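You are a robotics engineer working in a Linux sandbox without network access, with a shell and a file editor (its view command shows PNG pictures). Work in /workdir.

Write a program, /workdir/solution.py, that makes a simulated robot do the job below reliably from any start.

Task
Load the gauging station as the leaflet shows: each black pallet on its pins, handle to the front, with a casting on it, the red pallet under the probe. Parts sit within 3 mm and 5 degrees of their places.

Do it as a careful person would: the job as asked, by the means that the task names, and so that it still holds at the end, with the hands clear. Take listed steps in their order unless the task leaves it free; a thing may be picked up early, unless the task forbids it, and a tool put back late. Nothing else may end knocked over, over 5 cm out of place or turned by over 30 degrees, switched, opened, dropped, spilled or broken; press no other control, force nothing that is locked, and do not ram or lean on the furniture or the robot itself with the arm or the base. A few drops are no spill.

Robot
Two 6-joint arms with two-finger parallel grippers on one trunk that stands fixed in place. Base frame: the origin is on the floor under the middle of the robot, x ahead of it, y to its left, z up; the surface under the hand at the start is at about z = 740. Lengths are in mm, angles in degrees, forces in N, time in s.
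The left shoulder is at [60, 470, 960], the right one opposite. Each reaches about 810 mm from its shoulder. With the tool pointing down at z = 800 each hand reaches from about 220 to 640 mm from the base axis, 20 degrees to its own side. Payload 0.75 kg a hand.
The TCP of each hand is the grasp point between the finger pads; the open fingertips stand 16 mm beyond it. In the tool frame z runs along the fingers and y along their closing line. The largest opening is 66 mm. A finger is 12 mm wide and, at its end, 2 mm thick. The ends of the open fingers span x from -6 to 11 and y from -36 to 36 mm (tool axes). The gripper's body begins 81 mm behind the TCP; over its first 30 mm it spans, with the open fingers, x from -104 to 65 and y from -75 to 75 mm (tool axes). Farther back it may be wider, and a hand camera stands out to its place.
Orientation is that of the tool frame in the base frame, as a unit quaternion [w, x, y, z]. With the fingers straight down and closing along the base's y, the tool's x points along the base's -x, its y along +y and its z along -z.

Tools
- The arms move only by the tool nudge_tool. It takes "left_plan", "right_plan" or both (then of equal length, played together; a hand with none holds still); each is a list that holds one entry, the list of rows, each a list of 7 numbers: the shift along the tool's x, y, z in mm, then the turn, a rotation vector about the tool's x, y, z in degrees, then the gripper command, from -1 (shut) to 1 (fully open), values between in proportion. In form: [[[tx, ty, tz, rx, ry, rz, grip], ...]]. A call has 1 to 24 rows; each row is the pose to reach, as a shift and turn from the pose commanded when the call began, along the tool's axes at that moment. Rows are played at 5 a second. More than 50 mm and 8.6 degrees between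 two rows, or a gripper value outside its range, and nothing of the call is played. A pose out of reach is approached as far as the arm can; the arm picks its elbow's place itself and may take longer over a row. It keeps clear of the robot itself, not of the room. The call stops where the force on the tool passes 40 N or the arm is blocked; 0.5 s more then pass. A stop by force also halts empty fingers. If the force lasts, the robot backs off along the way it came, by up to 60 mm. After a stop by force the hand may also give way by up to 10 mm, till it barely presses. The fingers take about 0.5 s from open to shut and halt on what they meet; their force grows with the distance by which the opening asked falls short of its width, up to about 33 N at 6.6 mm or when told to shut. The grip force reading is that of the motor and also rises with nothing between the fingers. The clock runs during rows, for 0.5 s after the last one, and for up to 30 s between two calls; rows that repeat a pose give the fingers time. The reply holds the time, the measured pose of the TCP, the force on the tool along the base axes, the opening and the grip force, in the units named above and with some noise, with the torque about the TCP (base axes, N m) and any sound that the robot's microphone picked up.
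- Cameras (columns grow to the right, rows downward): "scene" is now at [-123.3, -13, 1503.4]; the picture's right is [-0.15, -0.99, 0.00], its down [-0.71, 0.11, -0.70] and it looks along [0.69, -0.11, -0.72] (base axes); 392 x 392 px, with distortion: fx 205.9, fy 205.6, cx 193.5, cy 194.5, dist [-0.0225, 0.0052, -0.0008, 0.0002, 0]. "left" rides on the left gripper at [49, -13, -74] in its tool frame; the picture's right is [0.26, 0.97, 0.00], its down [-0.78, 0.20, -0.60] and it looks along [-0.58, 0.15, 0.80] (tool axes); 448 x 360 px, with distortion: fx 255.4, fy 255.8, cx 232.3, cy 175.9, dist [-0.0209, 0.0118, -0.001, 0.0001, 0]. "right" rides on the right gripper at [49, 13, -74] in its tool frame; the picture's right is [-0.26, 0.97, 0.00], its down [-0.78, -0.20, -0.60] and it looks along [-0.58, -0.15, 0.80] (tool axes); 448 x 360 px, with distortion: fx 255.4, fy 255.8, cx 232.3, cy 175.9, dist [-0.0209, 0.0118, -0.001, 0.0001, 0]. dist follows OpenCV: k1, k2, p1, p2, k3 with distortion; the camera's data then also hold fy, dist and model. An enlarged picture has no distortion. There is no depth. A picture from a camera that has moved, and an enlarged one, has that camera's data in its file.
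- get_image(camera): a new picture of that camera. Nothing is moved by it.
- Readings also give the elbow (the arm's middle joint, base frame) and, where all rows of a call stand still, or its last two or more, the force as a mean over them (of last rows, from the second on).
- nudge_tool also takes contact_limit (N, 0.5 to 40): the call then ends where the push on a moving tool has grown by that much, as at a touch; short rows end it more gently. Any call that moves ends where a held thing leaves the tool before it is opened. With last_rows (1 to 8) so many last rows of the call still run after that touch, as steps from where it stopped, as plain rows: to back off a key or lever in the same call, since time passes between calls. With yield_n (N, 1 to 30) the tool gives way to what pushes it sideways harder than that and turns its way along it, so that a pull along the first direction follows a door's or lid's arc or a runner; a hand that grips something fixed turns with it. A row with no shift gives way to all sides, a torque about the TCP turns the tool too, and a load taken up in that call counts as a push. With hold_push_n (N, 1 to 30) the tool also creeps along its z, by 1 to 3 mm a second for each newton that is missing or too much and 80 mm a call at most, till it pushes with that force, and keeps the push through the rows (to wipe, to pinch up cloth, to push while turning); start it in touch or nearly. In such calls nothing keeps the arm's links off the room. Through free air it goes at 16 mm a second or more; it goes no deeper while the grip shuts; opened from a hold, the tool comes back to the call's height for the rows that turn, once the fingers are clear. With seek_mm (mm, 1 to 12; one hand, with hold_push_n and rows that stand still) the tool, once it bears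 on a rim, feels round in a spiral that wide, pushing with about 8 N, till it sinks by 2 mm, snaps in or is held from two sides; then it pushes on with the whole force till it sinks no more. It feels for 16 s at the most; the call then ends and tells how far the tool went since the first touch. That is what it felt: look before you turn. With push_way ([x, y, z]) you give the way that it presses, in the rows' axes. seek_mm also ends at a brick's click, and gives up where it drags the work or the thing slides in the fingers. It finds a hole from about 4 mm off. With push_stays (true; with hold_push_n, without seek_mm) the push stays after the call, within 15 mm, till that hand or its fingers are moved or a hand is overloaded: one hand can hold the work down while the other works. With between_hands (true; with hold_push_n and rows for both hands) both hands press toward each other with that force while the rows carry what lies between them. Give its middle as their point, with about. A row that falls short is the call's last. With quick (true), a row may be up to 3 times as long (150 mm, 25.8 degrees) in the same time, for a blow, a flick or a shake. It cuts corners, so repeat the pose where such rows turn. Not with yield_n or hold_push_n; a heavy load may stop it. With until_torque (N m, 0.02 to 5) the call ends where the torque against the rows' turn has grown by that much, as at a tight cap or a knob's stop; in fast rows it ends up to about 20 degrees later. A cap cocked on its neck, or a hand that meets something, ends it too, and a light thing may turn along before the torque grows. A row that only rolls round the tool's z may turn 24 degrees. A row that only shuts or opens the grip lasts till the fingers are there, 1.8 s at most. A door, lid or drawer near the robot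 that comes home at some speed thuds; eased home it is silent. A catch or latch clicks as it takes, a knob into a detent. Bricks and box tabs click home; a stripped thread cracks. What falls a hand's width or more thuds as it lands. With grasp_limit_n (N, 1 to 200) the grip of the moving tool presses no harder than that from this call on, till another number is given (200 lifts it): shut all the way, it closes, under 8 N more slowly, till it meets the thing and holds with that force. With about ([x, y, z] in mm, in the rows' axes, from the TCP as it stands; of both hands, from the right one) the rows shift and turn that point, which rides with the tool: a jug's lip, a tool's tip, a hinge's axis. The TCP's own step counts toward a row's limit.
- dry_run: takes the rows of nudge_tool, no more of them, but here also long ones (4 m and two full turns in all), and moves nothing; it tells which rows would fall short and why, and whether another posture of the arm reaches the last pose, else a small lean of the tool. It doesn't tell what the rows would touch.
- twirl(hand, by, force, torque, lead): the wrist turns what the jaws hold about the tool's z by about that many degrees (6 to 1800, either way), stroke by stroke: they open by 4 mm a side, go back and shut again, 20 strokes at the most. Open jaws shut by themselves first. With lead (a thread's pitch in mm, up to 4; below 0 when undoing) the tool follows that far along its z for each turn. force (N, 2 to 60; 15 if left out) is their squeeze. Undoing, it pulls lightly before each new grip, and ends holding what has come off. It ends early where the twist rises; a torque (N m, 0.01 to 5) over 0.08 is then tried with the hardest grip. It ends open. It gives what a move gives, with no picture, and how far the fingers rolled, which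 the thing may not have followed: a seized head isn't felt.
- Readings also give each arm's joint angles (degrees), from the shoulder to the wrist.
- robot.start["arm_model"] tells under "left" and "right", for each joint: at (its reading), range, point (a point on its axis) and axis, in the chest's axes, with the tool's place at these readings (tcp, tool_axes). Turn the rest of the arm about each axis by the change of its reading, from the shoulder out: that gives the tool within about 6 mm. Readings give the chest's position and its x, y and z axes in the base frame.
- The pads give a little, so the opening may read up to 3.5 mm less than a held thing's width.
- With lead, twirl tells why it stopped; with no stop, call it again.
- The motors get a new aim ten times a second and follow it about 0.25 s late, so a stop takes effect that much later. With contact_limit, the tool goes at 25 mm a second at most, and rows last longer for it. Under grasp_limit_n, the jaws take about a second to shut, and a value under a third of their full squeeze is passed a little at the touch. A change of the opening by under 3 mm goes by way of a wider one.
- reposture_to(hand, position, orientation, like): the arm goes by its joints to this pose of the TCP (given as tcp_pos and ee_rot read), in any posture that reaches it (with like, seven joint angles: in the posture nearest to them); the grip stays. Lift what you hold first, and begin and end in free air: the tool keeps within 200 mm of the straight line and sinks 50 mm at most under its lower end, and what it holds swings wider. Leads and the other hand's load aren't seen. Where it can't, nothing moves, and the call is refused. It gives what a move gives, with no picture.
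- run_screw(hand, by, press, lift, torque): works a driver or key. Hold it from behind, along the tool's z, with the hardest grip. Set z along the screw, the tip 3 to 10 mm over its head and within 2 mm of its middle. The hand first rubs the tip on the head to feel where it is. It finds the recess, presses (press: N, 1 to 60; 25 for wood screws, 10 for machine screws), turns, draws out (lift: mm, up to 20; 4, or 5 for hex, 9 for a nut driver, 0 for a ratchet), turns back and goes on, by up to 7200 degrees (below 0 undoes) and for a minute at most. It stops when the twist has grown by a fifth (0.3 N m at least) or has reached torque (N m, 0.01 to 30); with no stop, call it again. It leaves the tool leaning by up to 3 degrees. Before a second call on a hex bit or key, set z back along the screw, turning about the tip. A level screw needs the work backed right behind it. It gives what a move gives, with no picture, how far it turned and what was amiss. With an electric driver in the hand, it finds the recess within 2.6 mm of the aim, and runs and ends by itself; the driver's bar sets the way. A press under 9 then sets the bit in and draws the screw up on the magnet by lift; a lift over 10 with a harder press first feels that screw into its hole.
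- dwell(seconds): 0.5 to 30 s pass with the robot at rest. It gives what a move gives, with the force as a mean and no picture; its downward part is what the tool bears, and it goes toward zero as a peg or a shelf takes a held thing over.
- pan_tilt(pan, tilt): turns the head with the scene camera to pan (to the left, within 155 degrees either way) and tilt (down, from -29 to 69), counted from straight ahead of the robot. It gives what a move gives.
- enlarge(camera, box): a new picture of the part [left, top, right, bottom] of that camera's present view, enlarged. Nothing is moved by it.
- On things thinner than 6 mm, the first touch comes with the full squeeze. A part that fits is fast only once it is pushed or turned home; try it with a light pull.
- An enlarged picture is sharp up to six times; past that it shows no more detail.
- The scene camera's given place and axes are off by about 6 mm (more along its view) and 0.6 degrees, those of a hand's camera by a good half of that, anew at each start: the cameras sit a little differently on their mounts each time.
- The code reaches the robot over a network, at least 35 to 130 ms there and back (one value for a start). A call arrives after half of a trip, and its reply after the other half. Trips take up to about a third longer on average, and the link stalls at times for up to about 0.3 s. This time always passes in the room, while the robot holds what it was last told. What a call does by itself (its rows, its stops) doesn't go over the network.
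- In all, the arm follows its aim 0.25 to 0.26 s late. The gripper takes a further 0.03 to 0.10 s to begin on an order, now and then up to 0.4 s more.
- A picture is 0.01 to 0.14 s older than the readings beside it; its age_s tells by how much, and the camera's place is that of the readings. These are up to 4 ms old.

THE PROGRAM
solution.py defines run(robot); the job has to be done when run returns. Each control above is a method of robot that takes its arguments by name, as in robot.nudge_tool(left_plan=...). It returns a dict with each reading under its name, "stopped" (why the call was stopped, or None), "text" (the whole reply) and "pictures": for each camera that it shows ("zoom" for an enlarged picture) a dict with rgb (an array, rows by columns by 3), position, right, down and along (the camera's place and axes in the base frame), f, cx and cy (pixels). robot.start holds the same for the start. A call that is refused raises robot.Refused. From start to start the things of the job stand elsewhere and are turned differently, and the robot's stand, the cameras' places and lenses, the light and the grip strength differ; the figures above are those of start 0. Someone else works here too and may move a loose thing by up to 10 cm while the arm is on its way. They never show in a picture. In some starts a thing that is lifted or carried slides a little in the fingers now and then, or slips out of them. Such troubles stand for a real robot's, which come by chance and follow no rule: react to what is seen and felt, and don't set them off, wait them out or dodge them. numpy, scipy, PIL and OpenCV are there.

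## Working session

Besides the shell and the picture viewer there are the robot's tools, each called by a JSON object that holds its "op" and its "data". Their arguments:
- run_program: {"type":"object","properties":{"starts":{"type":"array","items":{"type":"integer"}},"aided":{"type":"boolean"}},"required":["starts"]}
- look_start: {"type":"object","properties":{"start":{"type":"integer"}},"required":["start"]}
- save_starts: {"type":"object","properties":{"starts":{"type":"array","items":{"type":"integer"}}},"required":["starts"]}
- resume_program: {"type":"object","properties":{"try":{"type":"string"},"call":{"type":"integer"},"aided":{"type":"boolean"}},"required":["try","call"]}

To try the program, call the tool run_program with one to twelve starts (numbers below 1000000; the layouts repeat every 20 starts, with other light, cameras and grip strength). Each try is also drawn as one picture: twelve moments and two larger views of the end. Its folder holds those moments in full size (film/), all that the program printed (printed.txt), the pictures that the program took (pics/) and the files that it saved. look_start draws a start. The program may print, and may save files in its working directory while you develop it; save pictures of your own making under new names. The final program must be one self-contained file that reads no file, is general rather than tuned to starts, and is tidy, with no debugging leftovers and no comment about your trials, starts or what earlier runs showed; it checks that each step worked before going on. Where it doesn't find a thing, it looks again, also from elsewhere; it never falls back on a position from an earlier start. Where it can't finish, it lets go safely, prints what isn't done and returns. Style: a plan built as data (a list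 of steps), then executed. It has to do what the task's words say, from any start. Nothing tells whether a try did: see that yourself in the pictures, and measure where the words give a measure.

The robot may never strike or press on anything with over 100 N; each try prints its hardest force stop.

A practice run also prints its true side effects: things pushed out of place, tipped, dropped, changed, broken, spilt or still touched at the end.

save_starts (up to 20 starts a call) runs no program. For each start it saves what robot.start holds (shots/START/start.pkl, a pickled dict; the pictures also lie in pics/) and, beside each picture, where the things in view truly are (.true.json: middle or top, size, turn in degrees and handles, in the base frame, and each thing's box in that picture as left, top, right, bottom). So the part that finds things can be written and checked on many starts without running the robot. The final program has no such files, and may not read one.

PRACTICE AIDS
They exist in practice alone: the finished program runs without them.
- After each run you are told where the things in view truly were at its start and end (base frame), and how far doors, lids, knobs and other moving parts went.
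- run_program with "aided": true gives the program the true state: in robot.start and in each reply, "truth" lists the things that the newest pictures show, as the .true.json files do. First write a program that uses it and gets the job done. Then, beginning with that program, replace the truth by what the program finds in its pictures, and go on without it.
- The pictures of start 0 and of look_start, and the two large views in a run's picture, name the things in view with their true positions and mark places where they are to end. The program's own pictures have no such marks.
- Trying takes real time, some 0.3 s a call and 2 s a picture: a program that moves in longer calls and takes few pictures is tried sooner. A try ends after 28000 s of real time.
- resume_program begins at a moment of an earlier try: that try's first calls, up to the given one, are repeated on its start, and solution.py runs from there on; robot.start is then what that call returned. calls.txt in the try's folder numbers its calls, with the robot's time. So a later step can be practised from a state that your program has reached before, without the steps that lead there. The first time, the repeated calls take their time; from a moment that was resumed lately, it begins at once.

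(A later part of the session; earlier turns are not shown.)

```bash
cd /workdir && cat src/e_survey.py
```

```text
# ---------------------------------------------------------------- finding the things

AREA = box(190, 760, -700, 620, TABLE_Z, TABLE_Z + 60)  # where loose things are looked for
COUNTS = {"station": 1, "leaflet": 1, "tray": 1, "red": 1, "black": 3, "casting": 3}
PARTS = ("red", "black", "casting")
NOUNS = {"station": "station", "red": "red pallet", "black": "black pallet", "casting": "casting"}
GOOD_SHARE = {"station": 0.7, "leaflet": 0.75, "tray": 0.45, "red": 0.74, "black": 0.74, "casting": 0.65}
# The enlarged parts of the scene camera's picture, as slopes: left, top, right, bottom.
TILES = [(-0.65, -0.65, 0.65, 0.1)] + [(left, -0.24, left + 0.58, 0.34) for left in (-0.85, -0.29, 0.27)]


def scene_view(robot):
    """A sharp view of the table from the head."""
    pictures = [robot.get_image(camera="scene")["pictures"]["scene"]]
    plain = View(pictures[0])
    for tile in TILES:
        pixels = np.clip(np.reshape(tile, (2, 2)) * plain.f + plain.centre, 0, plain.size - 1)
        pictures.append(robot.enlarge(camera="scene", box=pixels.astype(int).ravel().tolist())["pictures"]["zoom"])
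    return mosaic(pictures, 700, np.array([-0.85, -0.55]), np.array([0.85, 0.34]))


def set_right(view, edges, slack, reaches):
    """Correct a view's pose by edges whose places in the room are known."""
    eye = frame(view.pose[:3, 3])
    seen = fit([view], Shape([moved_edges(edges, inv(eye))]), inv(view.pose) @ eye, slack=slack, reaches=reaches)
    if seen.share > 0.5:
        view.pose = eye @ inv(seen.pose)


def spots(view, kind, count, found):
    """The places whose colours, seen from above, are most like such a thing's."""
    pitch, height, eye = 3.0, 22 if kind == "casting" else 14, view.pose[:3, 3]
    xs, ys = (np.arange(AREA[:, k].min(), AREA[:, k].max(), pitch) for k in (0, 1))
    grid = np.stack(np.broadcast_arrays(xs[:, None], ys, TABLE_Z + height), axis=-1)
    pixels = view.pixels(apply(inv(view.pose), grid))
    seen = view.shows(pixels) & ~PLATFORM.hides(eye, grid.reshape(-1, 3), 6).reshape(grid.shape[:2])
    if not seen.any():
        return []
    colours = view.colours(pixels, 1.0)
    table = np.median(colours[seen], axis=0)
    red, green, blue = np.moveaxis(np.where(seen[..., None], colours / table, 1), -1, 0)

    def disc(image, outer, inner=0.0):
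        radii = norm(np.mgrid[-20:21, -20:21], axis=0) * pitch
        kernel = (inner <= radii) & (radii <= outer)
        return cv2.filter2D(image, -1, kernel / kernel.sum())

    if kind == "casting":
        likeness = 2 * disc(red, 26.5, 21) - disc(red, 19, 15) - disc(red, 37, 31)
    elif kind == "black":
        dark = np.clip(0.85 - np.max([red - 0.25, green, blue - 0.2], axis=0), 0, 0.25)
        likeness = disc(dark, 42) - disc(dark, 60, 54) / 2
    else:
        likeness = disc({"red": red - green, "tray": blue - red}[kind], 45)
        if kind == "tray":
            likeness = cv2.GaussianBlur(likeness, (0, 0), 15)
    peaks = likeness == cv2.dilate(likeness, np.ones((13, 13)))
    places = grid[peaks][np.argsort(-likeness[peaks])][:8 * count]
    for thing in found:
        places = places[~thing.shape.hides(apply(inv(thing.pose), eye), apply(inv(thing.pose), places), 0)]
    return places[:count, :2]


def standing_guesses(view, kind, found):
    """Groups of poses that such a thing may have on the table, and how far (mm) from them it may be."""
    if kind == "station":
        return [[level(x, y, TABLE_Z, yaw) for yaw in range(-12, 13, 3)] for x in (440, 520, 600) for y in (-120, 0, 120)], 75
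    if kind == "leaflet":
        station = found[0].pose
        return [[station @ level(x, y, 0, yaw) for yaw in range(-24, 25, 3)] for x in (120, 180) for y in (-120, -20, 80)], 65
    if kind == "tray":
        return [[level(x, y + along, TABLE_Z, yaw) for yaw in range(-40, 41, 5) for along in (-50, 0, 50)]
                for x, y in spots(view, kind, 2, [])], 40
    if kind == "casting":
        return [[level(x, y, TABLE_Z + TRAY_FLOOR)] for x, y in spots(view, kind, 10, found)], 12
    return [[level(x, y, TABLE_Z, yaw) for yaw in range(0, 360, 10)] for x, y in spots(view, kind, 2 * COUNTS[kind] + 1, found)], 32


def fallen_guesses(thing, x, y):
    """The same for a part that may lie anyhow, x and y from where it was last."""
    middle = (thing.shape.low + thing.shape.high) / 2
    place = apply(thing.pose, middle) + [x, y, 0]
    place[2] = (place[2] + TABLE_Z + 25) / 2
    tilts = [turn(tilt * np.array([np.cos(way), np.sin(way), 0])) for tilt in range(0, 71, 14)
             for way in np.linspace(0, 2 * np.pi, 1 + round(25 * np.sin(np.radians(tilt))), endpoint=False)]
    if thing.kind == "casting":
        groups = [[axes] for axes in tilts]
    else:
        groups = [[axes @ turn((0, 0, yaw)) for axes in tilts] for yaw in range(0, 360, 12)]
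    return [[thing.pose]] + [[frame(place - axes @ middle, axes) for axes in group] for group in groups], 56


def by_lugs(view, pose, screens):
    """A casting's pose turned about its axis to where the bright lugs show."""
    ring = visible_edges(LUG_RING, pose, screens)
    if len(ring) < 30:
        return pose
    red = view.colours(view.pixels(apply(pose, ring[:, :3]))[None], 0.8)[0, :, 0]
    bright = np.clip(red - np.median(red), 0, None)
    waves = 360 / LUG_PITCH
    phase = np.angle((bright - bright.mean()) @ np.exp(1j * waves * np.arctan2(ring[:, 1], ring[:, 0])), deg=True)
    return pose @ level(0, 0, 0, phase / waves)


def is_askew(thing):
    """Whether it does other than stand on the table or in the tray."""
    return thing.kind in PARTS and (tilt_of(thing.pose) > 6 or thing.pose[2, 3] > TABLE_Z + 9)


def rested(thing, eye, things):
    """A thing as the eye sees it, moved along the line of sight to where something bears it."""
    ray = (thing.pose[:3, 3] - eye) / norm(thing.pose[:3, 3] - eye)
    if is_askew(thing):
        depth = min(range(-20, 21), key=lambda depth: abs(apart(thing.moved(depth * ray), things, 12)) + abs(depth) / 4)
        thing = thing.moved(depth * ray)
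    if is_askew(thing):
        return thing
    floor = TABLE_Z + TRAY_FLOOR * (thing.kind == "casting")
    return Thing(thing.kind, level(*eye + ray * (floor - eye[2]) / ray[2], yaw_of(thing.pose)))


def find(view, kind, guesses, found, count):
    """Up to count things of a kind in a view, besides those already found."""
    (groups, reach), back, shape, screens = guesses, inv(view.pose), SHAPES[kind], screens_of(found, view.pose)
    taken = [apply(back, thing.pose[:3, 3]) for thing in found if thing.kind == kind]
    starts, fits, things = [], [], []
    for group in groups:
        reach_px = reach * view.f[0] / max((back @ group[0])[2, 3], 250)
        hiding = screens if len(groups) <= 10 else []
        starts += search(view, shape, [back @ guess for guess in group], hiding, reach_px, 1.5 + reach / 50, taken)[:2]
    for _, pose in sorted(starts, key=lambda start: -start[0])[:24]:
        slack = (30, 30, 30, 10, 10, 20) if kind in PARTS else (30, 30, 5, 0.6, 0.6, 20)
        fits.append(fit([view], shape, pose, screens, slack=slack, reaches=(6, 4, 3, 2, 2)))
        if kind == "casting":
            fits[-1] = fit([view], shape, by_lugs(view, fits[-1].pose, screens), screens, slack=slack, reaches=(2, 2))
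    fits.sort(key=lambda result: -result.merit)
    note('   find', kind, len(groups), [(round(f.share, 2), f.count) for f in fits[:5]])  # DBG
    for best in fits:
        if len(things) < count and best.share > GOOD_SHARE[kind] and (best.count >= 35 or kind not in PARTS):
            thing = rested(Thing(kind, view.pose @ best.pose), view.pose[:3, 3], found)
            thing.fit, thing.raw = best, view.pose @ best.pose  # DBG
            if all(gap(thing.pose, other.pose)[0] > 35 for other in found + things if other.kind == kind):
                things.append(thing)
    return things


@dataclass(frozen=True)
class Step:
    """A part of that kind is to sit in that nest."""
    kind: str
    nest: int

    def __str__(self):
        where = ["in the left nest", "in the middle nest", "in the right nest", "under the probe"]
        return f"{NOUNS[self.kind]} {where[self.nest]}"


class Layout:
    """What is known of the things on the table."""

    def __init__(self, robot):
        self.robot = robot
        self.things = []  # the station first
        self.doubted = []  # things that may no longer be where they were
        self.seated = {}  # for each step that is done, its part
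        self.eye = None  # the scene camera's pose, as the station shows it

    @property
    def station(self):
        return self.things[0]

    def besides(self, *things):
        return [thing for thing in self.things if thing not in things]

    def loose(self):
        return [thing for thing in self.besides(*self.seated.values()) if thing.kind in PARTS]

    def landmarks(self):
        return [self.station] + [thing for thing in self.seated.values() if thing.kind != "casting"]

    def lacks(self, kind):
        return COUNTS[kind] - sum(thing.kind == kind for thing in self.things)

    def seat_of(self, step):
        return self.station.pose @ NESTS[step.nest] @ level(0, 0, BOSS_TOP if step.kind == "casting" else 0)

    def find_station(self):
        for pan in (0, 12, -12):
            self.robot.pan_tilt(pan=pan, tilt=50)
            view = scene_view(self.robot)
            set_right(view, PLATFORM_EDGE, (4, 4, 4, 0.4, 0.4, 0.4), (20, 14, 8, 4, 2))
            self.things = find(view, "station", standing_guesses(view, "station", []), [], 1)
            if self.things:
                set_right(view, outlines(self.things, [], view.pose), (8, 8, 8, 0.02, 0.02, 0.02), (3, 2, 2))
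                self.eye = view.pose
                return
        raise Stuck("the station isn't to be seen")

    def shows(self, view, thing, before=()):
        """Whether a view shows a thing where it was; None if that place is hidden."""
        expected, screens = inv(view.pose) @ thing.pose, screens_of(self.besides(thing) + list(before), view.pose)
        if len(edge_image(view, visible_edges(thing.shape, expected, screens), expected)[0]) < 40:
            return None
        seen = fit([view], thing.shape, expected, screens, slack=(2, 2, 1, 0.5, 0.5, 2), reaches=(4, 3, 2))
        note('check', thing.kind, round(seen.share, 2), seen.count, np.round(gap(seen.pose, expected), 1))  # DBG
        limit = 4 if thing.kind in PARTS else 8
        return bool(seen.share > GOOD_SHARE[thing.kind] - 0.13 and max(gap(seen.pose, expected)) < limit)

    def review(self):
        """Check all things from the head, and search for those that aren't where they were."""
        view = scene_view(self.robot)
        view.pose = self.eye
        self.doubted += [thing for thing in self.besides(self.station, *self.doubted) if self.shows(view, thing) is False]
        self.things = self.besides(*self.doubted)
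        self.search(view)
        debug('survey', view, [(t.shape, inv(view.pose) @ t.pose) for t in self.things], k=1)  # DBG

    def search(self, view, before=()):
        """Search a view for what is lacking: standing anywhere, or lying anyhow near where it was."""
        def add(kind, guesses, count):
            new = find(view, kind, guesses, self.things + list(before), count)
            for t in new: note('   found', kind, six(t.pose), round(t.fit.share, 2), t.fit.count, 'raw z', t.raw[2, 3].round(), 'tilt', tilt_of(t.raw).round())  # DBG
            self.things += new
            for old in self.doubted if new else []:
                if self.lacks(old.kind) and old not in self.things and self.shows(view, old, before):
                    self.things.append(old)

        for old in self.doubted:
            if self.lacks(old.kind) and self.shows(view, old, before):
                self.things.append(old)
        for kind in COUNTS:
            if self.lacks(kind):
                add(kind, standing_guesses(view, kind, self.things + list(before)), self.lacks(kind))
        for x, y in [(0, 0), *(95 * turn((0, 0, yaw))[:2, 0] for yaw in range(0, 360, 60))]:
            for old in self.doubted:
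                if old.kind in PARTS and self.lacks(old.kind) and old not in self.things:
                    add(old.kind, fallen_guesses(old, x, y), 1)
        self.things += [old for old in self.doubted if old.kind not in PARTS and self.lacks(old.kind)]
        self.doubted = [old for old in self.doubted if self.lacks(old.kind) and old not in self.things]

    def hiding_places(self):
        """Where a part that the head doesn't see may be: where it was, under the platform's edge, behind the station."""
        x, y = self.station.pose[:2, 3]
        places = [old.pose[:2, 3] for old in self.doubted] + [(230, y + along) for along in (0, -220, 220, -440, 440)]
        places += [(x + ahead, y + along) for ahead, along in ((0, -240), (0, 0), (130, -240), (130, 0), (80, -480), (80, 330))]
        return [np.append(place, TABLE_Z) for place in places]

    def confirm_steps(self):
        """A step stays done while its part is in place, and a casting's while its pallet is."""
        for step, thing in list(self.seated.items()):
            if thing not in self.things or step.kind == "casting" and Step("black", step.nest) not in self.seated:
                del self.seated[step]
```

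```bash
cd /workdir && cat src/f_hand.py src/g_plan.py
```

```text
# ---------------------------------------------------------------- the hands

FINGERTIP = np.array([2.7, 0, 15.4])  # the middle of the fingers' ends, in the tool's frame
WEIGHTS = {"black": (1.0, (-15, 0, 11)), "red": (1.3, (-12, 0, 14)), "casting": (0.15, (0, 0, 8))}  # with their middles
CLOSE_SHARE = 0.6  # of a thing's edges, those that must show in a hand's picture


def rod(first, second):
    """A pose at one point whose z points to the other."""
    along = (second - first) / norm(second - first)
    across = np.cross(along, [0.01, 0.02, 1])
    across /= norm(across)
    return frame(first, np.column_stack([across, np.cross(along, across), along]))


def locate(views, shape, expected, screens, reach):
    """The best fit of a shape within reach mm of an expected pose, in the camera's frame."""
    slack = (30, 30, 30, 8, 8, 8)
    best = fit(views, shape, expected, screens, slack=slack)
    if best.share < 0.85:
        place = expected[:3, 3]
        changes = [(1, 0, 0), (0.94, 0, 0), (1.06, 0, 0), (1, -4, 0), (1, 4, 0), (1, 0, -4), (1, 0, 4)]
        guesses = [frame(place * scale, turn(roll * place / norm(place) + [pitch, yaw, 0]) @ expected[:3, :3])
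                   for scale, pitch, yaw in changes for roll in (0, -3, 3, -6, 6)]
        reach_px = min(75, reach * views[0].f[0] / max(place[2], 100))
        starts = search(views[0], shape, guesses, screens, reach_px, 2.5)[:6]
        best = max([best] + [fit(views, shape, start, screens, slack=slack) for _, start in starts],
                   key=lambda result: result.merit)
    if best.count >= 30:
        best = fit(views, shape, best.pose, screens, slack=slack, reaches=(3, 2, 1.5))
    return best


class Hand(Arm):
    """An arm with its camera. What the cameras see ties the motors' readings to the room."""

    def __init__(self, robot, name):
        super().__init__(robot, name)
        self.lens = View(robot.start["pictures"][name])
        self.told_mount = self.mount = inv(self.pose) @ self.lens.pose  # the camera, in the tool's frame
        self.shift, self.twist = np.zeros(3), np.eye(3)
        self.load, self.grasp, self.hold = None, None, None  # what it carries, by which grip, and at what pose to the tool
        self.rest = frame((330, 480 * self.side, 1100), tool(0))

    @property
    def place(self):
        """The tool's pose in the room."""
        return frame(self.pose[:3, 3] + self.shift, self.twist @ self.pose[:3, :3])

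    @place.setter
    def place(self, place):
        self.shift, self.twist = place[:3, 3] - self.pose[:3, 3], place[:3, :3] @ self.pose[:3, :3].T

    @property
    def camera(self):
        return self.place @ self.mount

    def reading(self, place):
        """What the motors read with the tool at a place."""
        return frame(place[:3, 3] - self.shift, self.twist.T @ place[:3, :3])

    def carry(self, thing, grip=None):
        """From now on it holds this thing, or nothing."""
        self.load, self.weight = thing, 0.0
        if thing:
            self.grasp, self.hold = grip, inv(grip.pose)
            self.weight, middle = WEIGHTS[thing.kind]
            self.weight_at = apply(self.hold, middle)

    def move(self, place, pace=12.0, **options):
        return self.go(self.reading(place), pace, **options)

    def parts(self, place=None):
        """Its gripper, links and load as things, here or at another place."""
        place = self.place if place is None else place
        elbow, wrist, _ = self.links(self.joints(place))
        parts = [Thing("gripper", place, GRIPPER), Thing("fingers", place, fingers_shape(round(self.width))),
                 Thing("link", rod(self.shoulder, elbow), LINK), Thing("link", rod(elbow, wrist), LINK)]
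        return parts + ([Thing(self.load.kind, place @ self.hold)] if self.load else [])

    def view_of(self, picture):
        view = View(picture)
        self.pose = view.pose @ inv(self.told_mount)
        return view

    def look(self):
        return self.view_of(self.robot.get_image(camera=self.name)["pictures"][self.name])

    def zoom(self, points):
        """An enlarged picture of the part of its view where these points are."""
        lens = self.lens
        pixels = lens.pixels(apply(inv(self.camera), points))
        size = (lens.size - 1) * np.clip((np.ptp(pixels, axis=0) + 24) / lens.size, 0.2, 1).max()
        corner = np.clip((pixels.min(axis=0) + pixels.max(axis=0) - size) / 2, 0, lens.size - 1 - size)
        part = np.concatenate([corner, corner + size]).astype(int).tolist()
        return self.view_of(self.robot.enlarge(camera=self.name, box=part)["pictures"]["zoom"])

    def screens(self, things):
        """What may stand before its camera, its own fingers included."""
        return screens_of(things, self.camera) + [(fingers_shape(round(self.width)), inv(self.mount), 1.0)]

    def in_view(self, place, points):
        """How many of the points would be well inside its picture, with the hand at a place."""
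        points = apply(inv(place), points)
        points = apply(inv(self.mount), points[~fingers_shape(FULL_OPENING).hides(self.mount[:3, 3], points, 4)])
        return self.lens.shows(self.lens.pixels(points), 25).sum()

    def calibrate(self):
        """Find how the camera sits on its mount, from the outline of the open fingers."""
        view, shape, told = self.look(), fingers_shape(round(self.width)), inv(self.told_mount)
        view.rgb = np.repeat(np.clip(view.rgb.max(axis=2, keepdims=True), 40, 95), 3, axis=2)
        fits = [fit([view], shape, told @ frame(offset), prior=told, slack=(5, 5, 5, 0.2, 0.2, 0.2),
                    reaches=(14, 10, 6, 3, 2)) for offset in itertools.product((-4, 4), repeat=3)]
        best = max(fits, key=lambda result: result.share)
        note(self.name, 'calibrate', best.share, six(inv(best.pose) @ told))  # DBG
        if best.share > 0.8:
            self.mount = inv(best.pose)
        return best.share > 0.8

    def insist(self, seen, kind):
        if seen.share < CLOSE_SHARE or seen.count < 30:
            raise Trouble(f"the {self.name} hand doesn't see the {NOUNS[kind]}")

    def seek(self, views, thing, others, reach):
        """A thing's pose in the room, within reach mm of where it should be."""
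        shape, expected, screens = CLOSE_SHAPES[thing.kind], inv(self.camera) @ thing.pose, self.screens(others)
        seen = locate(views, shape, expected, screens, reach)
        debug(f'{self.name} {thing.kind}', views[0], [(shape, seen.pose, screens)], seen); note('   off', six(inv(expected) @ seen.pose)); keep_seek(views, thing.kind, expected, screens, reach, seen, shape)  # DBG
        self.insist(seen, thing.kind)
        return self.camera @ seen.pose

    def sight(self, views, things, others, centre, reach):
        """Tell the hand's place from pictures of things that stand still round a centre, past the others."""
        camera, screens = self.camera, self.screens([])
        for within in (reach, 4):
            group = Shape([moved_edges(outlines(things, others, camera), inv(centre))])
            seen = locate(views, group, inv(camera) @ centre, screens, within)
            if within == reach: keep_seek(views, 'group ' + things[0].kind, inv(camera) @ centre, screens, reach, seen, group)  # DBG
            camera = centre @ inv(seen.pose)
        debug(f'{self.name} sights {things[0].kind}', views[0], [(group, seen.pose, screens)], seen)  # DBG
        self.insist(seen, things[0].kind)
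        self.place = camera @ inv(self.mount)
        note('   corr', self.name, 'q', self.joints(self.pose).round(1), 'shift', self.shift, 'twist', rotvec(self.twist))  # DBG

# ---------------------------------------------------------------- room to move

MARGIN = 32.0  # kept on the way, where the hand's place is known from the motors alone


def body_clearance(hand, place, things, limit):
    """How near the gripper's body and the arm come to the things and the table."""
    elbow, wrist, _ = hand.links(hand.joints(place))
    body, arm = apply(place, GRIPPER.skin), np.vstack([np.linspace(end, elbow, 10) for end in (hand.shoulder, wrist)])
    return min(nearest(body, things, limit), body[:, 2].min() - TABLE_Z, nearest(arm, things, limit + 38) - 38)


def platform_clearance(hand, place, limit):
    """The robot keeps its hands off its platform by their readings, and as if they were fully open."""
    return PLATFORM.distance(apply(hand.reading(place), np.vstack([GRIPPER.skin, fingers_shape(FULL_OPENING).skin])), limit)


def clearance(hand, place, things, limit=MARGIN):
    """How near the hand, its arm and its load come to anything."""
    points = apply(place, fingers_shape(round(hand.width)).skin)
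    if hand.load:
        points = np.vstack([points, apply(place @ hand.hold, hand.load.shape.skin)])
    return min(body_clearance(hand, place, things, limit), platform_clearance(hand, place, limit),
               nearest(points, things, limit), PLATFORM.distance(points, limit), points[:, 2].min() - TABLE_Z)


def raised(hand, place, height):
    """A place lifted to a height and drawn in toward the shoulder as far as the arm's reach asks."""
    if height <= place[2, 3]:
        return place
    place = shifted(place, z=height - place[2, 3])
    inward = hand.shoulder[:2] - (place[:2, 3] - WRIST_TO_TCP * place[:2, 2])
    for _ in range(40):
        if hand.joints(place)[2] > JOINT_RANGE[2, 0] + 4:
            break
        place = shifted(place, *(5 * inward / norm(inward)))
    return place


def standoff(place, distance):
    """A place back from another, half along the fingers and half upward."""
    way = [0, 0, 1] - place[:3, 2]
    return shifted(place, *(distance * way / norm(way)))


def sweep(hand, first, last, keep_level):
    """A smooth way between two places, by the joints or with the load kept level; empty if there is none."""
    start, end = hand.joints(first), hand.joints(last)
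    span = max(gap(first, last)[0] / 22, np.abs((end - start) / [2.5, 2.5, 3, 5, 5, 6]).max())
    shares = eased(1 + int(1.5 * span))
    path = [hand.pose_at(start + share * (end - start)) for share in shares]
    if not keep_level:
        return path
    yaw = yaw_of(last @ inv(first))
    for swing in (yaw, yaw - 360 * np.sign(yaw)):
        lean = rotvec(turn((0, 0, -swing)) @ last[:3, :3] @ first[:3, :3].T)
        turns = [turn((0, 0, share * swing)) @ turn(share * lean) @ first[:3, :3] for share in shares]
        level_path = [frame(place[:3, 3] + WRIST_TO_TCP * (axes[:, 2] - place[:3, 2]), axes) for place, axes in zip(path, turns)]
        leeway = hand.leeway([first] + level_path)
        if np.abs(np.diff(hand.joints(np.array([first] + level_path)), axis=0)).max() < 12 \
                and leeway.min() > min(0, leeway[0], leeway[-1]) - 1:
            return level_path
    return []


# A way's height, and its middle stop: how far along, how much of the turn is done, and how far toward the robot.
DETOURS = sorted(itertools.product((0, 830, 860, 900, 950, 1000, 1060, 1130),
                                   [(0, 0, 0), *itertools.product((0.2, 0.6, 0.9, 1.15), (0, 0.5, 1), (70, 130, 190))]),
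                 key=lambda detour: max(detour[0], 800) + 0.3 * detour[1][2])


def route(hand, start, goal, things, keep_level=False):
    """The lowest way from start to goal that keeps the margin, as far as its ends do; empty if there is none."""
    ends, lifts = [(end, clearance(hand, end, things)) for end in (start, goal)], {}

    def is_clear(place):
        wanted = min([MARGIN] + [room + 0.15 * gap(place, end)[0] for end, room in ends])
        return clearance(hand, place, things) > wanted - 4

    for height, (share, turned, pull) in DETOURS:
        if 0 < height <= min(start[2, 3], goal[2, 3]):
            continue
        if height not in lifts:
            lifts[height] = [raised(hand, start, height), raised(hand, goal, height)]
        stops = lifts[height]
        if pull:
            position = blend(*stops, share)[:3, 3] - [pull, 0, 0]
            position[2] = max(stop[2, 3] for stop in stops)
            stops = [stops[0], frame(position, blend(*stops, turned)[:3, :3]), stops[1]]
        if not all(stop is start or stop is goal or hand.leeway(stop) > -3 and is_clear(stop) for stop in stops):
            continue
        legs = [sweep(hand, first, last, keep_level) for first, last in zip([start] + stops, stops + [goal]) if first is not last]
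        path = [place for leg in legs for place in leg]
        if all(legs) and all(map(is_clear, path[4::8] + path[::8] + path[2::4])):
            return path
    return []


# ---------------------------------------------------------------- where to watch from

def lookouts(hand, centre, scenes, obstacles):
    """Places from which the hand's camera sees much of each scene (things, and others before them), the best first."""
    choices = []
    for distance, slope, heading in itertools.product((220, 270, 330, 400), (25, 38, 50, 60), range(0, 360, 15)):
        axes = tool(heading, slope)
        camera = frame(centre - distance * axes[:, 2], axes)
        turns = [axes @ turn((0, 0, spin)) @ turn((0, 14, 0)) for spin in range(-150, 151, 30)]
        places = [frame(camera[:3, 3] - each @ hand.mount[:3, 3], each) for each in turns]
        places = [(leeway, place) for leeway, place in zip(hand.leeway(places), places) if leeway > 3]
        if places and nearest(camera[None, :3, 3], obstacles, 60) >= 60:
            seen = [outlines(things, others, camera)[:, :3] for things, others in scenes]
            seen = [points[norm(points - centre, axis=1) < 170] for points in seen]
            for leeway, place in places:
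                counts = np.array([min(hand.in_view(place, points), 160) for points in seen])
                choices.append((counts.min() * counts.mean() * min(leeway + 40, 60) / max(distance, 300), place))
    for _, place in sorted(choices, key=lambda choice: -choice[0]):
        if clearance(hand, place, obstacles, 50) >= 50:
            yield place


# ---------------------------------------------------------------- choosing grips

@dataclass(eq=False)
class Grip:
    """A way to hold a kind of thing."""
    pose: np.ndarray  # the tool's, in the thing's frame
    liking: float
    opening: float
    width: tuple  # what the fingers read when they hold it


@dataclass
class Handling:
    """How a kind of thing is held and brought to its seat."""
    grips: list
    makeshifts: list  # weaker grips, only to get it out of an awkward place
    turns: list  # the turns about its z that leave it the same
    entry: float  # how high over its seat it meets the pins or the spigot
    approach: list  # (x, z) from its seat: where it is looked at on its way in


def pallet_grips(x, z, liking, opening, width, lean=0, most=50, headings=(-90, 90)):
    """Fingers that close along a pallet's length, unless headings turn them, so that its weight can't swing it.

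    Their ends are at x and z; they tilt to the side by up to most, and lean back toward the handle's end."""
    grips = []
    for heading, tilt in itertools.product(headings, range(-most, most + 1, 10)):
        axes = turn((0, -lean, 0)) @ tool(heading, tilt)
        tips = np.array([x, 0, z + 4.5 * abs(np.sin(np.radians(tilt)))])
        grips.append(Grip(frame(tips - axes @ FINGERTIP, axes), liking * (1 - abs(tilt) / 250), opening, width))
    return grips


def casting_grip(tilt, depth, liking):
    """Castings are held across their wall, between the lugs."""
    axes = tool(0, tilt)
    return Grip(frame([0, 0, depth] - axes @ (FINGERTIP - [0, 0, 6]), axes), liking * (1 - abs(tilt) / 200), FULL_OPENING, (45, 58))


def pallet_handling(z, liking, opening, width, approach):
    """Pallets are held by the ends of their handle, or by the round fitting on their top."""
    grips = pallet_grips(-69.2, 15.8, 1.0, FULL_OPENING, (55, 60)) + pallet_grips(0, z, liking, opening, width)
    grips += pallet_grips(-68.2, 10.0, 0.7, FULL_OPENING, (58.5, 64), lean=17, most=20)
    makeshifts = pallet_grips(0, z, liking / 2, opening, width, headings=(0, 45, 135, 180, -135, -45))
    return Handling(grips, makeshifts, [0], PIN_HEIGHT, approach)


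HANDLING = {
    "black": pallet_handling(21.5, 0.7, 28, (14, 19), [(0, 42), (0, 11)]),
    "red": pallet_handling(21, 0.9, 54, (36, 42), [(-105, 32), (-55, 14), (0, 11)]),
    "casting": Handling([casting_grip(tilt, *kind) for tilt in range(-50, 51, 10) for kind in ((10, 1.0), (15, 0.7))], [],
                        list(range(0, 360, LUG_PITCH)), SPIGOT_TOP - BOSS_TOP, [(0, 44), (0, 17)]),
}
LOOK_DISTANCES = (80, 28)  # from where a hand looks at what it is about to grip
STRAIGHT_UP = [(0, 0, 38)]


def way_out(thing, things):
    """Shifts that lead a thing into free air: straight up, or sideways where the probe's bridge stands over it."""
    def room(stops):
        return min(apart(thing.moved(shift), things[:1], 6)
                   for first, last in zip(stops, stops[1:]) for shift in np.linspace(first, last, 10))

    if room([(0, 0, 25), (0, 0, 110)]) > 1:
        return STRAIGHT_UP
    rise, along = np.array([0, 0, max(0, 11 - fall(thing, things))]), things[0].pose[:3, 1]
    return max(([rise, rise + side * 55 * along, rise + side * 110 * along + [0, 0, 18]] for side in (-1, 1)), key=room)


@dataclass
class Hold:
    """A way to hold a thing where it is taken or left."""
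    hand: Hand
    grip: Grip
    pose: np.ndarray  # the thing's
    way: list  # shifts from there into free air
    seating: bool = False
    score: float = 1.0

    @property
    def place(self):
        return self.pose @ self.grip.pose

    @property
    def hover(self):
        return shifted(self.place, *self.way[-1])

    def room(self, things):
        """From 0 to 1, how much room the hand has for it."""
        hand, place = self.hand, self.place
        places = [place, standoff(place, LOOK_DISTANCES[0])] + [shifted(place, *shift) for shift in self.way]
        score = min(1.0, hand.leeway(places).min() / 18)
        for place in places:
            if score > 0:
                fingers = apply(place, fingers_shape(self.grip.opening).skin)
                score = min(score, (platform_clearance(hand, place, 27) - 3) / 24, (nearest(fingers, things, 11) - 2) / 9,
                            fingers[:, 2].min() - TABLE_Z + 1, (body_clearance(hand, place, things, 30) - 6) / 24)
        return score


def holds(hands, kind, pose, way, things, seating):
    """All holds that have room, for any of the thing's like poses."""
    handling, found = HANDLING[kind], []
    for hand, grip, yaw in itertools.product(hands, handling.grips + handling.makeshifts * (not seating), handling.turns):
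        hold = Hold(hand, grip, pose @ level(0, 0, 0, yaw), way, seating)
        hold.score = grip.liking * hold.room(things)
        found += [hold] * (hold.score > 0)
    return found


def direct_moves(takes, leaves):
    """(score, take, leave) for each pair of holds with one grip."""
    def score(take, leave):
        worse, better = sorted((take.score, leave.score))
        return worse * (1 + 0.1 * better - gap(take.pose, leave.pose)[1] / 900)

    return [(score(take, leave), take, leave) for take in takes for leave in leaves
            if take.hand is leave.hand and take.grip is leave.grip]


def relay_moves(thing, takes, leaves, things, count=6):
    """The same for moves to a free spot on the table, from where one of the leaves' grips leads on."""
    centres = [apply(things[0].pose, (x, y, 0)) for x in range(-220, 81, 30) for y in range(-520, 351, 30)]
    centres = [centre for centre in centres if centre[0] > 270 and nearest(centre[None] + [0, 0, 10], things, 65) >= 65]
    if not (takes and leaves and centres):
        return []
    turns = HANDLING[thing.kind].turns
    spots = np.array([[level(*centre, yaw) for yaw in range(0, 360, 20)] for centre in centres])
    firsts, seconds = (np.array([np.minimum(hold.score, hold.hand.leeway(spots @ hold.grip.pose) / 22) for hold in each])
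                       for each in (takes, leaves))
    onward = np.max([np.roll(seconds.max(axis=0), yaw // 20, axis=1) for yaw in turns], axis=0)
    hopes = np.minimum(firsts.max(axis=0), onward) * (1 - norm(spots[..., :3, 3] - thing.pose[:3, 3], axis=-1) / 1500)
    moves = []
    for index in np.argsort(-hopes, axis=None)[:1500]:
        where = np.unravel_index(index, hopes.shape)
        spot, take = spots[where], takes[firsts[:, where[0], where[1]].argmax()]
        if hopes[where] < 0.03 or sum(move[0] > hopes[where] - 0.15 for move in moves) >= count:
            break
        if nearest(apply(spot, thing.shape.skin), things, 25) < 25:
            continue
        leave = Hold(take.hand, take.grip, spot, STRAIGHT_UP)
        score, rooms = min(hopes[where], leave.room(things)), []
        for yaw in turns if score > 0 else []:
            second = seconds[:, where[0], (where[1] + yaw // 20) % hopes.shape[1]]
            best = leaves[second.argmax()]
            rooms.append(min(second.max(), Hold(best.hand, best.grip, spot @ level(0, 0, 0, yaw), STRAIGHT_UP).room(things)))
        if max(rooms, default=0) > 0:
            moves.append((min(score, max(rooms)) * (1 - gap(take.pose, spot)[1] / 900), take, leave))
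    return moves
```

```bash
cd /workdir && cat src/h_cell.py src/z_run.py; cat build.sh par.sh g7.py dbg.py
```

```text
# ---------------------------------------------------------------- the work

SEATED_MM, SEATED_DEGREES = 2.2, 3.5  # the most that a part may be seen off its seat
PATCH = Shape([arc(0, 0, 10, radius, DARK, count=50) for radius in (30, 70, 110)])  # a patch of the table to look at


def is_home(off, kind):
    """Whether a part that is so far off its seat is on it: neither beside it nor up on the pins or the spigot."""
    return norm(off[:2, 3]) < SEATED_MM and off[2, 3] < 0.4 * HANDLING[kind].entry and norm(rotvec(off)) < SEATED_DEGREES


class Cell:
    """The two hands and the moves that load the station."""

    def __init__(self, robot, plan):
        self.plan, self.layout = plan, Layout(robot)
        self.hands = [Hand(robot, "left"), Hand(robot, "right")]
        self.shifts = []  # how far the hands were seen to be from their readings
        self.blamed = []  # hands and places that have failed

    def steps_left(self):
        return [step for step in self.plan if step not in self.layout.seated]

    def other(self, hand):
        return self.hands[hand is self.hands[0]]

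    def obstacles(self, hand):
        return self.layout.besides(hand.load, self.other(hand).load) + self.other(hand).parts()

    def failures(self, hand, place, distance=15, angle=14):
        """How often it has failed near this place."""
        return sum(hand is each and np.less(gap(place, there), (distance, angle)).all() for each, there in self.blamed)

    # ---- getting about

    def prepare(self):
        for hand in self.hands:
            hand.go(hand.rest, 40)
            hand.reposture(hand.rest)
            hand.calibrate()
        self.layout.find_station()

    def trust_readings(self, hand):
        """Take a hand to be off its readings by no more than is usual."""
        hand.shift, hand.twist = np.median(self.shifts or [np.zeros(3)], axis=0), np.eye(3)

    def travel(self, hand, goal, path=None):
        things = self.obstacles(hand)
        path = path or hand.load and route(hand, hand.place, goal, things, True) or route(hand, hand.place, goal, things)
        if not path:
            raise Trouble(f"the {hand.name} hand has no free way", hand, goal)
        arrived = hand.follow([hand.reading(place) for place in path])
        self.check_grip(hand)
        if not arrived:
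            raise Trouble(f"the {hand.name} hand didn't get to its place", hand, goal)

    def park(self, hand):
        for _ in range(4):
            try:
                if gap(hand.pose, hand.rest)[0] > 30:
                    self.travel(hand, shifted(hand.rest, *hand.shift))
                break
            except Trouble as trouble:
                print(trouble)
                hand.move(raised(hand, hand.place, hand.place[2, 3] + 40), 8, free=False)
        self.trust_readings(hand)
        if hand.opening != FULL_OPENING:
            hand.grip(FULL_OPENING)
        hand.reposture(hand.rest)

    def post(self, hand, centre, scenes, obstacles):
        """Bring a hand to where its camera sees the scenes well; false if there is no such place."""
        places = itertools.islice(lookouts(hand, centre, scenes, obstacles), 60)
        for place in sorted(places, key=lambda place: self.failures(hand, place, 70, 180))[:15]:
            path = route(hand, hand.place, place, self.obstacles(hand))
            if path:
                self.travel(hand, place, path)
                return True
        return False

    # ---- knowing where the things are

    def survey(self):
        """Look at the whole table from the head, then with a hand's camera while a part is missing."""
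        layout = self.layout
        layout.review()
        for centre in layout.hiding_places():
            if any(map(layout.lacks, PARTS)):
                self.look_round(centre)
        layout.confirm_steps()
        note('things', ' '.join(t.kind[0] + '*' * (t in layout.seated.values()) + '?' * (t in layout.loose() and is_askew(t)) for t in layout.things))  # DBG

    def look_round(self, centre):
        layout, hand = self.layout, min(self.hands, key=lambda each: norm(each.shoulder - centre))
        try:
            if self.post(hand, centre, [([Thing("patch", frame(centre), PATCH)], layout.things)], self.obstacles(hand)):
                view = hand.look()
                with contextlib.suppress(Trouble):
                    hand.sight([view], layout.landmarks(), layout.besides(*layout.landmarks()), frame(centre), 45)
                view.pose = hand.camera
                layout.search(view, hand.parts()[1:2])
                debug('round', view, [(t.shape, inv(view.pose) @ t.pose) for t in layout.things])  # DBG
        except Trouble as trouble:
            print(trouble)
        self.park(hand)

    # ---- one part from one place to another

    def choose(self, thing, takes, to_seat):
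        """The best of the takes, with a hold to leave the part: on its seat if it may go there, or else on the table."""
        layout, things = self.layout, self.layout.besides(thing)
        seat = layout.seat_of(next(step for step in self.steps_left() if step.kind == thing.kind))
        x, z = HANDLING[thing.kind].approach[0]
        leaves = holds(self.hands, thing.kind, seat, [seat[:3, :3] @ (x, 0, z)], things if to_seat else things[:1], True)
        for group in (takes, leaves):
            scores = np.array([hold.score * 0.4 ** self.failures(hold.hand, hold.place) for hold in group])
            for hold, score in zip(group, scores):
                hold.raw = score  # DBG
                hold.score = score / scores.max()
        moves = direct_moves(takes, leaves) if to_seat else []
        if max((move[0] for move in moves), default=0) < 0.45:
            moves += [(0.6 * score, take, leave) for score, take, leave in relay_moves(thing, takes, leaves, things)]
        for score, take, leave in sorted(moves, key=lambda move: -move[0])[:10]:
            laden = copy.copy(take.hand)
            laden.carry(thing, take.grip)
            if route(laden, take.hover, leave.hover, things + self.other(take.hand).parts(), True):
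                note('move', thing.kind, laden.name, round(score, 2), 'raw', round(take.raw, 2), 'grip z', take.grip.pose[:3, 2], 'at', take.grip.pose[0, 3].round(), 'seat' if leave.seating else leave.pose[:2, 3], 'from', six(thing.pose))  # DBG
                return take, leave
        return None

    def approach(self, thing, hold):
        """Bring the open fingers round a part, as the hand's own camera sees it."""
        hand, layout = hold.hand, self.layout
        self.travel(hand, standoff(hold.place, LOOK_DISTANCES[0]))
        for distance, reach in zip(LOOK_DISTANCES, (45, 10)):
            if distance < LOOK_DISTANCES[0]:
                hand.move(standoff(hold.place, distance))
            before = hand.place
            try:
                hand.sight([hand.look()], [thing], layout.besides(thing), thing.pose, reach)
                if gap(before, hand.place)[0] > 0.8 * reach or norm(rotvec(hand.twist)) > 14:
                    thing.pose, hand.place = before @ inv(hand.place) @ thing.pose, before
                    raise Trouble(f"the {NOUNS[thing.kind]} isn't where it was seen")
            except Trouble as trouble:
                layout.doubted.append(thing)
                raise Trouble(str(trouble), hand, hold.place)
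        if not is_askew(thing):
            self.shifts.append(hand.shift)
            self.trust_readings(self.other(hand))
        if not hand.can_reach(hand.reading(hold.place)):
            raise Trouble(f"the {hand.name} hand can't reach the {NOUNS[thing.kind]} that way", hand, hold.place)
        hand.grip(hold.grip.opening)
        hand.move(standoff(hold.place, 8), 8)
        for _ in range(3):
            hand.move(hold.place, 4, free=False)
            note('   at grip', six(inv(hold.pose) @ hand.place @ hand_hold(hold)))  # DBG
            if gap(hand.place, hold.place)[0] < 2.5:
                break
        if gap(hand.place, hold.place)[0] > 4.5:
            raise Trouble(f"the {hand.name} hand doesn't get round the {NOUNS[thing.kind]}", hand, hold.place)

    def take(self, thing, hold):
        hand, (low, high) = hold.hand, hold.grip.width
        thing.pose = hold.pose
        self.approach(thing, hold)
        hand.grip(0)
        note('   width', hand.width)  # DBG
        hand.carry(thing, hold.grip)
        start = hand.place
        if not low < hand.width < high:
            self.release(hand)
            raise Trouble(f"the fingers don't close rightly on the {NOUNS[thing.kind]}", hand, hold.place)
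        if not self.lift(hand, hold.way):
            hand.move(start, 6, free=False)
            self.release(hand)
            raise Trouble(f"the {NOUNS[thing.kind]} doesn't come free", hand, hold.place)

    def lift(self, hand, way):
        start = hand.place
        risen = all(hand.move(shifted(start, *shift), 8) for shift in way)
        self.check_grip(hand)
        return risen

    def check_grip(self, hand):
        """If the load has slipped out, it is to be looked for beneath the hand."""
        thing = hand.load
        if thing and hand.width < 6:
            thing.pose = hand.place @ hand.hold
            note('LOST at', six(thing.pose), 'width', hand.width)  # DBG
            thing.pose = shifted(thing.pose, z=-fall(thing, self.layout.besides(thing)))
            self.layout.doubted.append(thing)
            hand.carry(None)
            raise Trouble(f"the {NOUNS[thing.kind]} has slipped out of the fingers")

    def release(self, hand):
        hand.load.pose = hand.place @ hand.hold
        hand.carry(None)
        hand.grip(hand.grasp.opening)
        hand.move(standoff(hand.place, LOOK_DISTANCES[0]), 8)

    def set_down(self, hold):
        hand = hold.hand
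        self.travel(hand, hold.hover)
        hand.move(shifted(hold.place, z=8), 8)
        self.check_grip(hand)
        hand.move(shifted(hold.place, z=-3), 3, free=False)
        self.release(hand)

    # ---- seating a part, while the other hand watches

    def post_watcher(self, hold):
        hand, layout = hold.hand, self.layout
        ends, others = [hand.parts(), hand.parts(hold.place)], layout.besides(hand.load)
        scenes = [(parts[-1:], others + parts[:-1]) for parts in ends]
        scenes.append((layout.landmarks(), layout.besides(hand.load, *layout.landmarks()) + ends[0]))
        centre = np.mean([parts[-1].pose[:3, 3] for parts in ends], axis=0)
        obstacles = others + ends[0] + ends[1] + hand.parts(standoff(hold.place, LOOK_DISTANCES[0]))
        if not self.post(self.other(hand), centre, scenes, obstacles):
            raise Trouble("there is no place to watch from", hand, hold.place)

    def tie(self, hand, seat):
        """Tell the watching hand's place from the station, and the carrying hand's from its load."""
        watcher, landmarks = self.other(hand), self.layout.landmarks()
        others, view = self.layout.besides(hand.load, *landmarks), watcher.look()
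        watcher.sight([view], landmarks, others + hand.parts(), seat, 45)
        self.watch(hand, view, 30)
        close = watcher.zoom(apply(seat, box(-60, 60, -50, 50, -22, 0)))
        watcher.sight([close, view], landmarks, others + hand.parts(), seat, 5)
        self.watch(hand)

    def watch(self, hand, view=None, reach=15):
        """Tell a hand's place from where the other one sees its load."""
        watcher, (*parts, carried) = self.other(hand), hand.parts()
        views = [view or watcher.zoom(carried.points)]
        hand.place = watcher.seek(views, carried, self.layout.besides(hand.load) + parts, reach) @ inv(hand.hold)
        if norm(rotvec(hand.twist)) > 16:
            raise Trouble(f"the {NOUNS[carried.kind]} has turned in the fingers")

    def post_and_tie(self, hold):
        hand, watcher = hold.hand, self.other(hold.hand)
        for _ in range(3):
            self.post_watcher(hold)
            places = hand.place, watcher.place
            try:
                return self.tie(hand, hold.pose)
            except Trouble as trouble:
                print(trouble)
                note('RETRY', trouble)  # DBG
                hand.place, watcher.place = places
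                self.check_grip(hand)
                self.blamed.append((watcher, watcher.place))
        raise Trouble(f"the {NOUNS[hand.load.kind]} can't be watched going in", hand, hold.place)

    def insert(self, hold):
        """Lower the load onto its pins or spigot, setting it right as the other hand sees it."""
        hand, seat, kind = hold.hand, hold.pose, hold.hand.load.kind
        entry, approach = HANDLING[kind].entry, HANDLING[kind].approach

        def offset():
            self.check_grip(hand)
            self.watch(hand)
            note('   LOAD', six(inv(seat) @ hand.place @ hand.hold), 'shift', hand.shift, 'twist', rotvec(hand.twist))  # DBG
            return inv(seat) @ hand.place @ hand.hold

        def bring(x, z, pace=6, **options):
            hand.move(seat @ frame((x, 0, z)) @ inv(hand.hold), pace, **options)
            return offset()

        def wiggle():
            circle = [(1.5 * np.cos(angle), 1.5 * np.sin(angle), -3) for angle in np.radians(np.arange(0, 720, 60))]
            hand.follow([hand.reading(seat @ frame(spot) @ inv(hand.hold)) for spot in circle + [(0, 0, -3)]], free=False)
            return offset()

        for x, z in approach:
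            off = bring(x, z)
        for _ in range(12):
            if norm(off[:2, 3]) < 1.6 and norm(rotvec(off)) < 2 and off[2, 3] > entry - 1:
                off = bring(0, -2, 3, free=False)
                if 0.3 * entry < off[2, 3] < entry + 1:
                    off = wiggle()
                if is_home(off, kind):
                    return
            off = bring(*approach[-1], 4)
        raise Trouble(f"the {NOUNS[kind]} doesn't go in", hand, hold.place)

    def seat(self, step, hold):
        hand, watcher, thing = hold.hand, self.other(hold.hand), hold.hand.load
        self.travel(hand, hold.hover)
        self.post_and_tie(hold)
        self.insert(hold)
        self.release(hand)
        thing.pose = watcher.seek([watcher.zoom(thing.points)], thing, self.layout.besides(thing) + hand.parts(), 10)
        note('   FINAL', six(inv(hold.pose) @ thing.pose))  # DBG
        if not is_home(inv(hold.pose) @ thing.pose, thing.kind):
            raise Trouble(f"the {NOUNS[thing.kind]} doesn't sit right")
        thing.pose, self.layout.seated[step] = hold.pose, thing
        self.park(watcher)

    def advance(self, step):
        """One move toward a step. Parts that lie askew come first, from the top down; then the fitting ones, from the right."""
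        layout = self.layout
        askew = sorted(filter(is_askew, layout.loose()), key=lambda thing: -thing.points[:, 2].mean())
        fitting = [thing for thing in layout.loose() if thing.kind == step.kind and thing not in askew]
        for thing in askew + sorted(fitting, key=lambda thing: thing.pose[1, 3]):
            things, seated = layout.besides(thing), Thing(step.kind, layout.seat_of(step))
            to_seat = thing.kind == step.kind and apart(seated, [other for other in askew if other is not thing], 10) >= 10
            if to_seat or thing in askew:
                move = self.choose(thing, holds(self.hands, thing.kind, thing.pose, way_out(thing, things), things, False), to_seat)
                if move:
                    take, leave = move
                    self.take(thing, take)
                    if leave.seating:
                        self.seat(step, leave)
                    else:
                        self.set_down(leave)
                    return self.park(take.hand)
        raise Stuck(f"no {NOUNS[step.kind]} can be brought to its seat")

    # ---- after a mishap

    def put_away(self, hand):
        """Set the load on a free spot; failing that, lower it onto what lies beneath."""
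        thing, things = hand.load, self.layout.besides(hand.load)
        try:
            self.lift(hand, way_out(hand.parts()[-1], things))
            thing.pose = hand.place @ hand.hold
            move = self.choose(thing, [Hold(hand, hand.grasp, thing.pose, [(0, 0, 0)])], False)
            if move:
                self.set_down(move[1])
        except Trouble as trouble:
            print(trouble)
        if hand.load:
            hand.move(shifted(hand.place, z=-fall(hand.parts()[-1], things) - 2), 4, free=False)
            self.release(hand)

    def recover(self, trouble):
        """Put down what is still held, and get both hands out of the way."""
        if trouble.blame:
            self.blamed.append(trouble.blame)
        for hand in sorted(self.hands, key=lambda each: each.load is not None):
            if hand.load:
                self.put_away(hand)
            elif gap(hand.pose, hand.rest)[0] > 30 and clearance(hand, hand.place, self.obstacles(hand)) < MARGIN:
                hand.move(standoff(hand.place, 40), 8)
            self.park(hand)


# ---------------------------------------------------------------- the plan

# As on the leaflet: the black pallets, then a casting on each, then the red pallet.
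PLAN = [Step("black", 2), Step("black", 1), Step("black", 0),
        Step("casting", 2), Step("casting", 1), Step("casting", 0),
        Step("red", 3)]
MOST_MOVES = 40


def run(robot):
    cell = Cell(robot, PLAN)
    try:
        cell.prepare()
        cell.survey()
        for _ in range(MOST_MOVES):
            if not cell.steps_left():
                break
            step = cell.steps_left()[0]
            note('=====', step, round(time.time() - T0), 'call', robot.calls)  # DBG
            try:
                cell.advance(step)
            except Trouble as trouble:
                print(f"For the {step}: {trouble}.")
                note('TROUBLE', trouble)  # DBG
                cell.recover(trouble)
            cell.survey()
    except Stuck as reason:
        print(f"Giving up: {reason}.")
    for step in cell.steps_left():
        print(f"Not done: {step}.")
    if not cell.steps_left():
        print("The station is loaded.")
    note(round(time.time() - T0), round(time.process_time()))  # DBG
#!/bin/bash
# build.sh: development build | build.sh final | build.sh test.py (instead of z_run) | build.sh + extra.py (appended)
cd /workdir
if [ "$1" = final ]; then cat src/[a-z]_*.py | grep -v '# DBG$' > solution.py
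elif [ "$1" = + ]; then cat src/[a-z]_*.py dbg.py $2 > solution.py
elif [ -n "$1" ]; then cat src/[a-y]_*.py dbg.py $1 > solution.py
else cat src/[a-z]_*.py dbg.py > solution.py; fi
#!/bin/bash
# par.sh script.py : all 20 layouts on two processors
export OMP_NUM_THREADS=1 OPENBLAS_NUM_THREADS=1
python3 $1 0 1 2 3 4 5 6 7 8 9 > a.txt 2>&1 & python3 $1 10 11 12 13 14 15 16 17 18 19 > b.txt 2>&1; wait; cat a.txt b.txt
from devv import *
import sys
class Rb:
    start=pickle.load(open('shots/0/start.pkl','rb'))
def nm(h): 
    z=h.grip.pose[:3,2]; return f"{h.hand.name[0]}{h.grip.pose[0,3]:.0f}/{np.degrees(np.arcsin(z[1] if abs(z[1])>.01 else z[0])):.0f}{'L' if h.grip.width[0]==58.5 else ''}"
PLAN=[Step(k,n) for k,n in [('black',2),('black',1),('black',0),('casting',2),('casting',1),('casting',0),('red',3)]]
def sim(s):
    C=Cell(Rb,PLAN); L=C.layout; L.things=[Thing(k,p) for k,p in pickle.load(open(f'survey/{s}/found2.pkl','rb'))]; C.o=[]
    def travel(hand,goal,path=None):
        th=C.obstacles(hand)
        path=path or hand.load and route(hand,hand.place,goal,th,True) or route(hand,hand.place,goal,th)
        if not path: raise Trouble('NOROUTE')
        hand.pose=goal
    def take(t,a):
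        h=a.hand; t.pose=a.pose; travel(h,standoff(a.place,80)); h.pose=a.hover; h.carry(t,a.grip); h.width=np.mean(a.grip.width); C.o.append(f'{t.kind[0]} {nm(a)}:{a.raw:.2f}')
    def leave(b):
        h=b.hand; h.load.pose=b.pose; h.carry(None); h.width=b.grip.opening; h.pose=standoff(b.place,80)
    def set_down(b): travel(b.hand,b.hover); leave(b); C.o[-1]+=f'>{b.pose[:2,3].round().astype(int)}'
    def seat(step,b):
        h=b.hand; e=C.other(h); t=h.load; travel(h,b.hover); C.post_watcher(b); cam=e.camera; d=cam[:3,3]-b.pose[:3,3]
        cnt=[e.in_view(e.place,outlines(p[-1:],L.besides(t)+p[:-1],cam)[:,:3]) for p in (h.parts(),h.parts(b.place))]
        M=L.landmarks(); pts=outlines(M,L.besides(t,*M)+h.parts(),cam)[:,:3]; cnt.append(e.in_view(e.place,pts[norm(pts-b.pose[:3,3],axis=1)<170]))
        C.o[-1]+=f"/{b.raw:.2f} e{norm(d):.0f}/{np.degrees(np.arcsin(d[2]/norm(d))):.0f}/{min(cnt)}"
        leave(b); L.seated[step]=t; park(e)
    def park(h): travel(h,h.rest); h.width=66
    C.travel,C.take,C.set_down,C.seat,C.park=travel,take,set_down,seat,park
    for h in C.hands: h.pose=h.rest
    return C
if __name__=='__main__':
  for s in map(int,sys.argv[1:]):
    t0=time.time(); C=sim(s)
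    try:
        for k in range(14):
            if C.steps_left(): C.advance(C.steps_left()[0])
    except (Trouble,Stuck) as e: C.o.append(f'!!{e}')
    print(s,f'{time.time()-t0:.0f}s',' | '.join(C.o),flush=True)

# ---- development only
import os, pickle, time
T0=time.time(); LOG=[]; MOVES=[]; CALLS=[]
np.set_printoptions(precision=2,suppress=True,linewidth=200)
_N=[0]
def _draw(view,items,k=1.5):
    im=cv2.resize(np.clip(view.rgb[...,::-1],0,255).astype(np.uint8),None,fx=k,fy=k,interpolation=cv2.INTER_CUBIC)
    for it in items:
        shape,pose=it[:2]; screens=it[2] if len(it)>2 else ()
        e,px,n=edge_image(view,visible_edges(shape,pose,screens),pose)
        if not len(e): continue
        m,s=nearest_steps(view,e,px,n,2)
        for u,nn,mm,ss in zip(px,n,m,s):
            t=np.array([nn[1],-nn[0]])*1.2
            cv2.line(im,tuple((((u-t+.5)*k-.5)*16).round().astype(int)),tuple((((u+t+.5)*k-.5)*16).round().astype(int)),(0,255,0) if ss>0.008 and abs(mm)<1.3 else (255,0,255),1,cv2.LINE_AA,4)
    return im
def debug(name,view,items,*fits,k=1.5):
    _N[0]+=1
    im=_draw(view,items,k); txt=f'{_N[0]} {name} '+' '.join(f'{f.share:.2f}/{f.count}' for f in fits)
    cv2.putText(im,txt,(4,16),0,.55,(0,0,0),3); cv2.putText(im,txt,(4,16),0,.55,(0,255,255),1)
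    cv2.imwrite(f'd{_N[0]:03d}.jpg',im); note(txt)
_LOG=open('dbg.txt','w')
def note(*a): print(*a,file=_LOG,flush=True)
def six(T): return np.concatenate([T[:3,3],rotvec(T)])

SEEKS=[]; _SH={}
def keep_seek(views,kind,expected,screens,reach,best,shape):
    for sh,_,_ in screens: _SH[id(sh)]=[h.points for h in sh.hulls]
    SEEKS.append(dict(n=_N[0],edges=shape.edges.astype(np.float32) if kind not in SHAPES else None,views=[(v.pose[:3,3],v.f,v.centre) for v in views],kind=kind,expected=expected,screens=[(id(s),p,m) for s,p,m in screens],reach=reach,pose=best.pose,share=best.share,count=best.count))
class _Counting:
    def __init__(self, robot): self._r=robot; self.calls=0; self.start=robot.start; self.Refused=robot.Refused
    def __getattr__(self, name):
        f=getattr(self._r,name)
        def g(**k):
            self.calls+=1
            r=f(**k); CALLS.append((self.calls,name,k,{a:b for a,b in r.items() if a!='pictures'}))
            if r.get('stopped') or 'as far as the arm can' in r['text']: note('STOP call',self.calls,r['text'][:420].replace('\n',' | '))
            return r
        return g
if 'run' in globals():
    _run=run
    def run(robot):
        try: return _run(_Counting(robot))
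        finally: pickle.dump(CALLS, open('calls.pkl', 'wb')); pickle.dump((LOG,MOVES), open('log.pkl', 'wb')); pickle.dump((SEEKS,_SH), open('seeks.pkl', 'wb'))
def hand_hold(hold): return inv(hold.grip.pose)
```

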